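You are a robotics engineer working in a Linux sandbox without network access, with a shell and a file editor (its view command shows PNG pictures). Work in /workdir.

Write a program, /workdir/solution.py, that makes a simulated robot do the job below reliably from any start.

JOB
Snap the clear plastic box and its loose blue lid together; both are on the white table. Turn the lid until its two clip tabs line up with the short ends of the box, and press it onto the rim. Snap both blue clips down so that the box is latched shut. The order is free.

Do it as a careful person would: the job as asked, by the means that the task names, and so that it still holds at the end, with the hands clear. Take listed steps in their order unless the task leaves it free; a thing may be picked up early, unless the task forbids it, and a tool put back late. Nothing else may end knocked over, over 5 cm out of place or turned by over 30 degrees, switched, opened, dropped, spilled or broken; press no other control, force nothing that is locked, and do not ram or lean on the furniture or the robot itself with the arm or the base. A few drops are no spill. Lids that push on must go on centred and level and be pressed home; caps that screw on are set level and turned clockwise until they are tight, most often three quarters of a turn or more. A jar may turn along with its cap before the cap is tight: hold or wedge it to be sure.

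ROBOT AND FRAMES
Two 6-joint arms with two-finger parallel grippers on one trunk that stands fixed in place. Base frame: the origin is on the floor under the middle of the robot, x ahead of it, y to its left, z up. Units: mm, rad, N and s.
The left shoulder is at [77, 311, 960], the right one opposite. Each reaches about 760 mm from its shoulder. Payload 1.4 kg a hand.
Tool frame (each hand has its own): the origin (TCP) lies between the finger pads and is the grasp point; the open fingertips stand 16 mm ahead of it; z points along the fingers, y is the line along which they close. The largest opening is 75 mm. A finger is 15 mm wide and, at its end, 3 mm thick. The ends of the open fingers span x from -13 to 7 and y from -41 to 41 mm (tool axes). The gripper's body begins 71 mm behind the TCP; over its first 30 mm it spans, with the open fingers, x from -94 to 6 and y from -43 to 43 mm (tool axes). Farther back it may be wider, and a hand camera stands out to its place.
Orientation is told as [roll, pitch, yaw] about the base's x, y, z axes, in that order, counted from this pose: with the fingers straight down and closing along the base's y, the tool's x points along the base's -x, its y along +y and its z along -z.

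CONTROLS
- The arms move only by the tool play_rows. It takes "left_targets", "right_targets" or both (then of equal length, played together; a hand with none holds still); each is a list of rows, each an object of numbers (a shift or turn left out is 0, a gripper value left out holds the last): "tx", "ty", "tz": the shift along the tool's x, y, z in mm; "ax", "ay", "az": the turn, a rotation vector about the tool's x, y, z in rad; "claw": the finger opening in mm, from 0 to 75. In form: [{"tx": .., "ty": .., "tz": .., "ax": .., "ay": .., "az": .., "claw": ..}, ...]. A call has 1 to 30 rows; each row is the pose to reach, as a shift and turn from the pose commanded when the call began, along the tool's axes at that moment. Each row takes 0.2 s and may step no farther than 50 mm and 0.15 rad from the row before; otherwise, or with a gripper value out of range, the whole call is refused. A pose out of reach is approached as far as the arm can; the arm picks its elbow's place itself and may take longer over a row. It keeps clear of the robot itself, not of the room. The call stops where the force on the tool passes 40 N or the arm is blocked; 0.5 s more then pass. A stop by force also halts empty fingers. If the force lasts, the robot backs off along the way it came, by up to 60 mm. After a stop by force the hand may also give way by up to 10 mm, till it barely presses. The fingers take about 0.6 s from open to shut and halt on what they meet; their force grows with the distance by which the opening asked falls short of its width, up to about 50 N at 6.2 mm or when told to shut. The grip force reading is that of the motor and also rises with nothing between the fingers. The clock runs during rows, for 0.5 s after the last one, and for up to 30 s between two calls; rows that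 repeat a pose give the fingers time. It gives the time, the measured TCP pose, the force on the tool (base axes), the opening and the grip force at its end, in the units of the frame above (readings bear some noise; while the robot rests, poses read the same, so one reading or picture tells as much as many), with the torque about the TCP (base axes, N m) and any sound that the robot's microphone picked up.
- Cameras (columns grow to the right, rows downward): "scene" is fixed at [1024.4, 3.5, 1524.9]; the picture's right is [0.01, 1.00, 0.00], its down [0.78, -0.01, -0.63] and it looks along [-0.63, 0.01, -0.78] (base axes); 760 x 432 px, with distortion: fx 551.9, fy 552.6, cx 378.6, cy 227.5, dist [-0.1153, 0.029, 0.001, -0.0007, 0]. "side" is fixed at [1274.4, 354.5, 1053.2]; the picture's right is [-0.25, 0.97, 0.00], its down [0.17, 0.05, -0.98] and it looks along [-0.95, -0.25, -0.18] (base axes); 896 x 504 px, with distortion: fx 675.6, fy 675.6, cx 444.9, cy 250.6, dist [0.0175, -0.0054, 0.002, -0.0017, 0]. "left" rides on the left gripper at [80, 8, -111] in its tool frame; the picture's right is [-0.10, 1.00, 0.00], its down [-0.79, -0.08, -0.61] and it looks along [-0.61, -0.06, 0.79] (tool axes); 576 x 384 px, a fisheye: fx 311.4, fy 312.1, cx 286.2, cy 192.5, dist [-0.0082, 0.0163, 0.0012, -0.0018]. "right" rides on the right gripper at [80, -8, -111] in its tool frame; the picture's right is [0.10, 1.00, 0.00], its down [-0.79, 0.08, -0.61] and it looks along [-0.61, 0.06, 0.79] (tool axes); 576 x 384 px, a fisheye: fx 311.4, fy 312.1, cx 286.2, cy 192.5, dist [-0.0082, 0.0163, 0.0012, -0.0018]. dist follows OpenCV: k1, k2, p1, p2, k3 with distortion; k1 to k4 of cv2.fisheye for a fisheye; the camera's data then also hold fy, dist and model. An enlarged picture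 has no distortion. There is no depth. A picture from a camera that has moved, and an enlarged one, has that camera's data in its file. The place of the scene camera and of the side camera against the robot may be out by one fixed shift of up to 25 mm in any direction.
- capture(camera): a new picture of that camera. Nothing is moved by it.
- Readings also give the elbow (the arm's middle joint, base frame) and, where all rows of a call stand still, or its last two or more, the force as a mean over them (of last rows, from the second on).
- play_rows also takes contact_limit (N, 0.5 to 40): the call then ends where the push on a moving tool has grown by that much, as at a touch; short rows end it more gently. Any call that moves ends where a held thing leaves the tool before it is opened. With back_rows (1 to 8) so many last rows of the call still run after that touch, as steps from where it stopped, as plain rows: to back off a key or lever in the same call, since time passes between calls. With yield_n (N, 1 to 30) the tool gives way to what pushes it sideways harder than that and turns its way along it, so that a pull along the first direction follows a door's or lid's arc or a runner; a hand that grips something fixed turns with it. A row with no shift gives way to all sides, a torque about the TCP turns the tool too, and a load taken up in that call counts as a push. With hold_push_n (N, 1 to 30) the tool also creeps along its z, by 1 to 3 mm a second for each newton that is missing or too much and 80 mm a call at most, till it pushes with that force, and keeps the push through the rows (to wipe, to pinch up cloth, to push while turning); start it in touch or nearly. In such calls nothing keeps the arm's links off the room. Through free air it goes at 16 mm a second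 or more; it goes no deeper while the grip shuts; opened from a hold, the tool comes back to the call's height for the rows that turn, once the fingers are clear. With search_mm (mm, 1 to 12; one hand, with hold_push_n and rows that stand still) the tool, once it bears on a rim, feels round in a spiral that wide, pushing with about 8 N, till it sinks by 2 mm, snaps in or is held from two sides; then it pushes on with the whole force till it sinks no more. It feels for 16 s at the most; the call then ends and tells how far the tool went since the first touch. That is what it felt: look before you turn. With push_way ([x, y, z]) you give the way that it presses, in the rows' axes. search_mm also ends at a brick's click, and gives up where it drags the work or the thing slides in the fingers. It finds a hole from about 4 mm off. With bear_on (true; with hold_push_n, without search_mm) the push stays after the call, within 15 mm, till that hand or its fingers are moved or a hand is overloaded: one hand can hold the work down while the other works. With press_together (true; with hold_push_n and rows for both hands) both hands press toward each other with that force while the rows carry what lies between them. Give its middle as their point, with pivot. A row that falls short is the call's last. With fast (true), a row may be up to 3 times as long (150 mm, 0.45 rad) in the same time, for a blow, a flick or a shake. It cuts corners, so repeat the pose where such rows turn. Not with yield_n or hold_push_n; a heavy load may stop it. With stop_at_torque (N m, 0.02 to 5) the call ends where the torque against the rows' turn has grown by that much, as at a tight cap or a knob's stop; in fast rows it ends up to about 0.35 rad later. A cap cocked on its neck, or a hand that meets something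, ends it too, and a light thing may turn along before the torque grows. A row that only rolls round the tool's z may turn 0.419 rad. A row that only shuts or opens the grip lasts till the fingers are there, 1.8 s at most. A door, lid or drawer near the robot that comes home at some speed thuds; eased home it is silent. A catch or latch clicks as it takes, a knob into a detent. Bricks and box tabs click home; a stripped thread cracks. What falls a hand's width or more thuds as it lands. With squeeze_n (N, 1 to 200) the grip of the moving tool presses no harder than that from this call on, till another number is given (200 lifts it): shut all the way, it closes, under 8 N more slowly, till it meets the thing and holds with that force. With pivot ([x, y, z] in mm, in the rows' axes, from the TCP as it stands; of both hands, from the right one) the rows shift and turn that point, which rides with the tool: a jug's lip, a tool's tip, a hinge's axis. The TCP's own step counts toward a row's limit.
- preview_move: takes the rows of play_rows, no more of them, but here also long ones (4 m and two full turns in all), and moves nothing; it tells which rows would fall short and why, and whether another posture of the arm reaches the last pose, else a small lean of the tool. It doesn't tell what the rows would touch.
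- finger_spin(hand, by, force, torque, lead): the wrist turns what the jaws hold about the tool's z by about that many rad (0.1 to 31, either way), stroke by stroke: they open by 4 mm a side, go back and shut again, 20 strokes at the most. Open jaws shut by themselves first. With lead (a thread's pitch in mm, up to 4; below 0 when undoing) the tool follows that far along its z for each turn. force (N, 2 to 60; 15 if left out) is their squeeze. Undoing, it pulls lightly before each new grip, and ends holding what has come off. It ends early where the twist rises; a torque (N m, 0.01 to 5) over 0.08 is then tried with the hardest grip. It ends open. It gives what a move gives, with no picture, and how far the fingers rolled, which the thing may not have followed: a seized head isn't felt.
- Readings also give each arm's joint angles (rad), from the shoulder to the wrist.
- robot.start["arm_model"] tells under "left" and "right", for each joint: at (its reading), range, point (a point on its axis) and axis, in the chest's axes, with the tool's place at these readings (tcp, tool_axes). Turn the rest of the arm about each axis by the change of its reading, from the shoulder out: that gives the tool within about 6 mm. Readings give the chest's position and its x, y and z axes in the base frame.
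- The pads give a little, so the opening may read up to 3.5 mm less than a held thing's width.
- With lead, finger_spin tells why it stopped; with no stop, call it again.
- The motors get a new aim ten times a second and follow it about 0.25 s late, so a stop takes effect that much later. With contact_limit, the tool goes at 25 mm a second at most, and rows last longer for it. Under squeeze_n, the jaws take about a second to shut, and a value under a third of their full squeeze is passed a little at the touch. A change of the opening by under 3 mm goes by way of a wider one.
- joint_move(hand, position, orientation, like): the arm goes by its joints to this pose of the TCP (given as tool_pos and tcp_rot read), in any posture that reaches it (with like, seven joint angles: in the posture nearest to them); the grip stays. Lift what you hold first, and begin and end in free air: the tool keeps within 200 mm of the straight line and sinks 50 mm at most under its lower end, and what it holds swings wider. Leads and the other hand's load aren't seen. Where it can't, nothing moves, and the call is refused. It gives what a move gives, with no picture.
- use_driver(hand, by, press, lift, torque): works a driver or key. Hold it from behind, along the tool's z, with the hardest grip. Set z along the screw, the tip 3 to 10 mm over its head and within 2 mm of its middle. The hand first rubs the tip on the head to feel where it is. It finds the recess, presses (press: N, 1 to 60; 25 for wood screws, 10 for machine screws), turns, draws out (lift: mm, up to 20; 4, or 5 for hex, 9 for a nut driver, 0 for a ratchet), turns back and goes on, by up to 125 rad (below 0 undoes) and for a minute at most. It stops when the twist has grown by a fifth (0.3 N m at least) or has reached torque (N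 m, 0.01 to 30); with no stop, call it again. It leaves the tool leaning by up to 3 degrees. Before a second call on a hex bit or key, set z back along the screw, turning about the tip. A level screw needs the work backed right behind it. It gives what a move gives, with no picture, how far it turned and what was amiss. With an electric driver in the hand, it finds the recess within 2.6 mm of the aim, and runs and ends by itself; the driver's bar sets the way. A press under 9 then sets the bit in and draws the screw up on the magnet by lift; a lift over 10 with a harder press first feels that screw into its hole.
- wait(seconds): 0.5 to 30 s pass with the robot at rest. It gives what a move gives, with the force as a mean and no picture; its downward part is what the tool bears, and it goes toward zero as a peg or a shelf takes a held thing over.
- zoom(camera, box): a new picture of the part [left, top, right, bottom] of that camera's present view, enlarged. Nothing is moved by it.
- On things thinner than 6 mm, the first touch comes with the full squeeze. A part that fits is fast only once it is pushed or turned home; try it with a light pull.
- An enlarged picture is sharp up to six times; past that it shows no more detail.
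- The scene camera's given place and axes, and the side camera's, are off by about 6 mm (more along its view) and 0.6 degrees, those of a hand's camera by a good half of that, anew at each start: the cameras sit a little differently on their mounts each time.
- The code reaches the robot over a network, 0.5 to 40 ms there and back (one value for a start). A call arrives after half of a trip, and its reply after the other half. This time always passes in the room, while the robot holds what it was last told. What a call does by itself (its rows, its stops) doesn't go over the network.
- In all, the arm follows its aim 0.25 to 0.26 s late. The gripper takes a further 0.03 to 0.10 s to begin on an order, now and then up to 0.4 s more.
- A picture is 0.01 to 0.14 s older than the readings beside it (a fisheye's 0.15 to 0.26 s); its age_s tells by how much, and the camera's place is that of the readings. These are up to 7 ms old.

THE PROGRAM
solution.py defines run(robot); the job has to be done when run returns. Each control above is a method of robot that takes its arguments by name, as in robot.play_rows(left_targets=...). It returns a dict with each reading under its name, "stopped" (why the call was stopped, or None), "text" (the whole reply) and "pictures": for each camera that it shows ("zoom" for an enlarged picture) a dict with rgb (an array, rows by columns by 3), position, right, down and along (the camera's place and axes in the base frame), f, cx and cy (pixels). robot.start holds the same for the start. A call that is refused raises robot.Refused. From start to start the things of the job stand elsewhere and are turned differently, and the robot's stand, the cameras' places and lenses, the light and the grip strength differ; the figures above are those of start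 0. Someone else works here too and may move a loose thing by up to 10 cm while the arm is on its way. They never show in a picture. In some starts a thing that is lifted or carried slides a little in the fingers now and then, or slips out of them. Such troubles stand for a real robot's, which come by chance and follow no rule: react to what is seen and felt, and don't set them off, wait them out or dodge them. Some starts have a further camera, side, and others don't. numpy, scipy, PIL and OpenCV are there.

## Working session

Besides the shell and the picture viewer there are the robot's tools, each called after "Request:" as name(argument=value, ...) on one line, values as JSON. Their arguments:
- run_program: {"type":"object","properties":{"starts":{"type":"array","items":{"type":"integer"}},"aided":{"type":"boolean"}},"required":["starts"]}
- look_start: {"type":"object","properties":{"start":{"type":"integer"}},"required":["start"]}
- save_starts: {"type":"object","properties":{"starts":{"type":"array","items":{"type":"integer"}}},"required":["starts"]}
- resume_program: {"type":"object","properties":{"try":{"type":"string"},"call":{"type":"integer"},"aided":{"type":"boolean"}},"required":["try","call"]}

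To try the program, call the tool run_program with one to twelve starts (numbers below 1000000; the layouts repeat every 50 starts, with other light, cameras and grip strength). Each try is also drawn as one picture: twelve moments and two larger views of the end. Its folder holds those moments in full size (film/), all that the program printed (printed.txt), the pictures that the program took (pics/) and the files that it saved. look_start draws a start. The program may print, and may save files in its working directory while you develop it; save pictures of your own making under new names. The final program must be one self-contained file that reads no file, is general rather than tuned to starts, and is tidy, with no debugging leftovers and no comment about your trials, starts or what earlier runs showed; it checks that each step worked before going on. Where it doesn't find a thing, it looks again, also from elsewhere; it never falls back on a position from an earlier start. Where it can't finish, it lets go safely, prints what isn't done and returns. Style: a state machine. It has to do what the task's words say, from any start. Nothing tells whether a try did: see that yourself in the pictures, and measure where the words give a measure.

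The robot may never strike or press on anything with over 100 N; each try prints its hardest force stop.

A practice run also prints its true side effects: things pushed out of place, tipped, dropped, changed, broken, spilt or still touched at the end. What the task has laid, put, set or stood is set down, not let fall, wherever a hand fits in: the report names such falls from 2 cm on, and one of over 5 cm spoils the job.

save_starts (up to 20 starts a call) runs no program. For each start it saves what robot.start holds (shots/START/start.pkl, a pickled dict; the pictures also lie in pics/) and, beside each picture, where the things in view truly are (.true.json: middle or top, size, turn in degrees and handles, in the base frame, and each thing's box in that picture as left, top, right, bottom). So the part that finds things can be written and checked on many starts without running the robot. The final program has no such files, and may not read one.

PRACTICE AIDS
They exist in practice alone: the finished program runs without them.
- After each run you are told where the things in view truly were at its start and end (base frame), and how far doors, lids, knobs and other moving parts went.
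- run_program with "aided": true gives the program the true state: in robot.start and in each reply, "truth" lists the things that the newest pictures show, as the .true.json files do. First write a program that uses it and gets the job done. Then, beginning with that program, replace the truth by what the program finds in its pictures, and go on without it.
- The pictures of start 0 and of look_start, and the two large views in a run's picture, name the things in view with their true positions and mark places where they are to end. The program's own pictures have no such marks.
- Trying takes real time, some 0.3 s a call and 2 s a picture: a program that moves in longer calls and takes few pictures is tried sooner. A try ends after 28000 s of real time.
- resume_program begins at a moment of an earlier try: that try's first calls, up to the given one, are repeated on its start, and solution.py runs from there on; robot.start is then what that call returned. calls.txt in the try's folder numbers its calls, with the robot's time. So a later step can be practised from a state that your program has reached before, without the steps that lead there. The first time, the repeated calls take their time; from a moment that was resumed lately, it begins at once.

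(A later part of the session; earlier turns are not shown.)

View /tmp/ends.png

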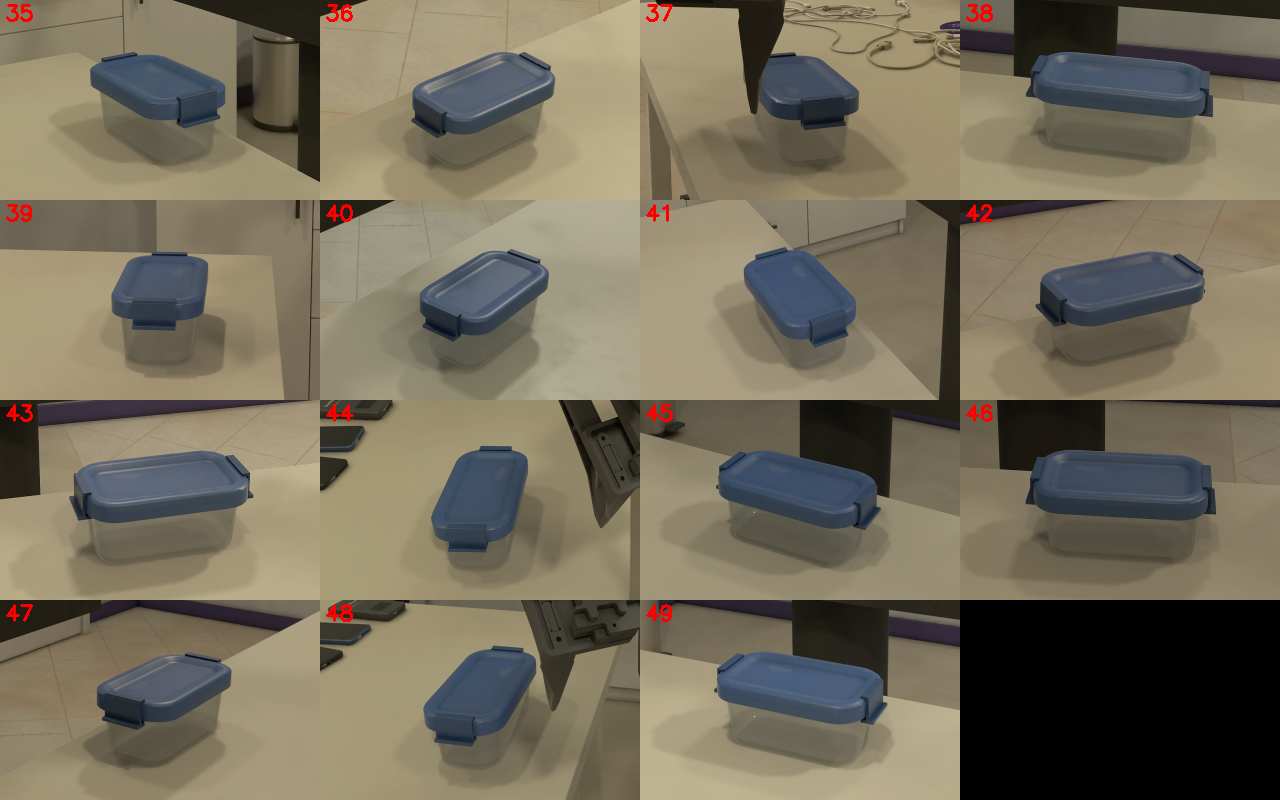

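View /workdir/runs/049_start49/film.png

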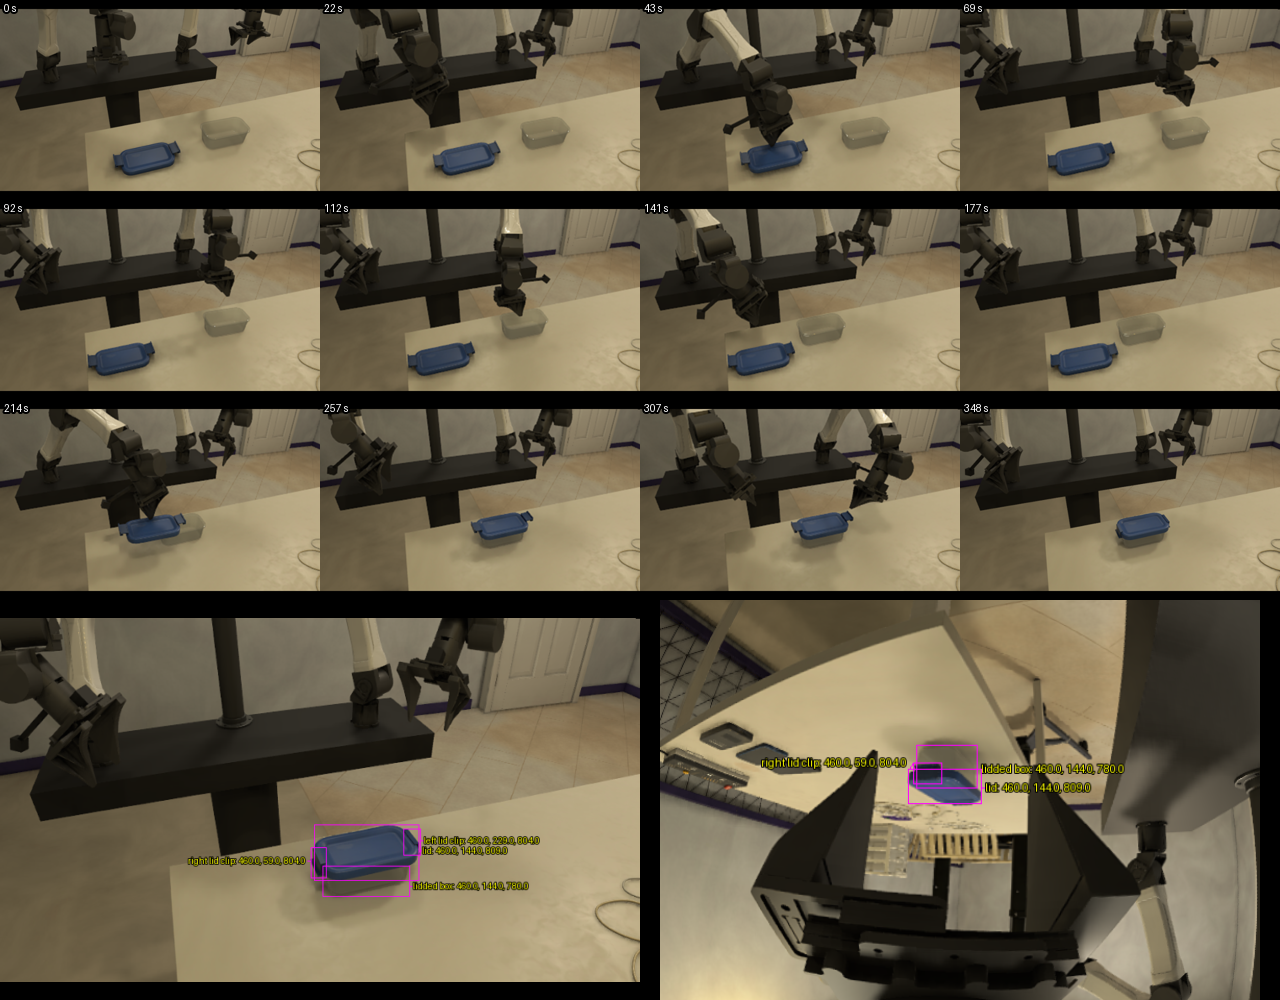

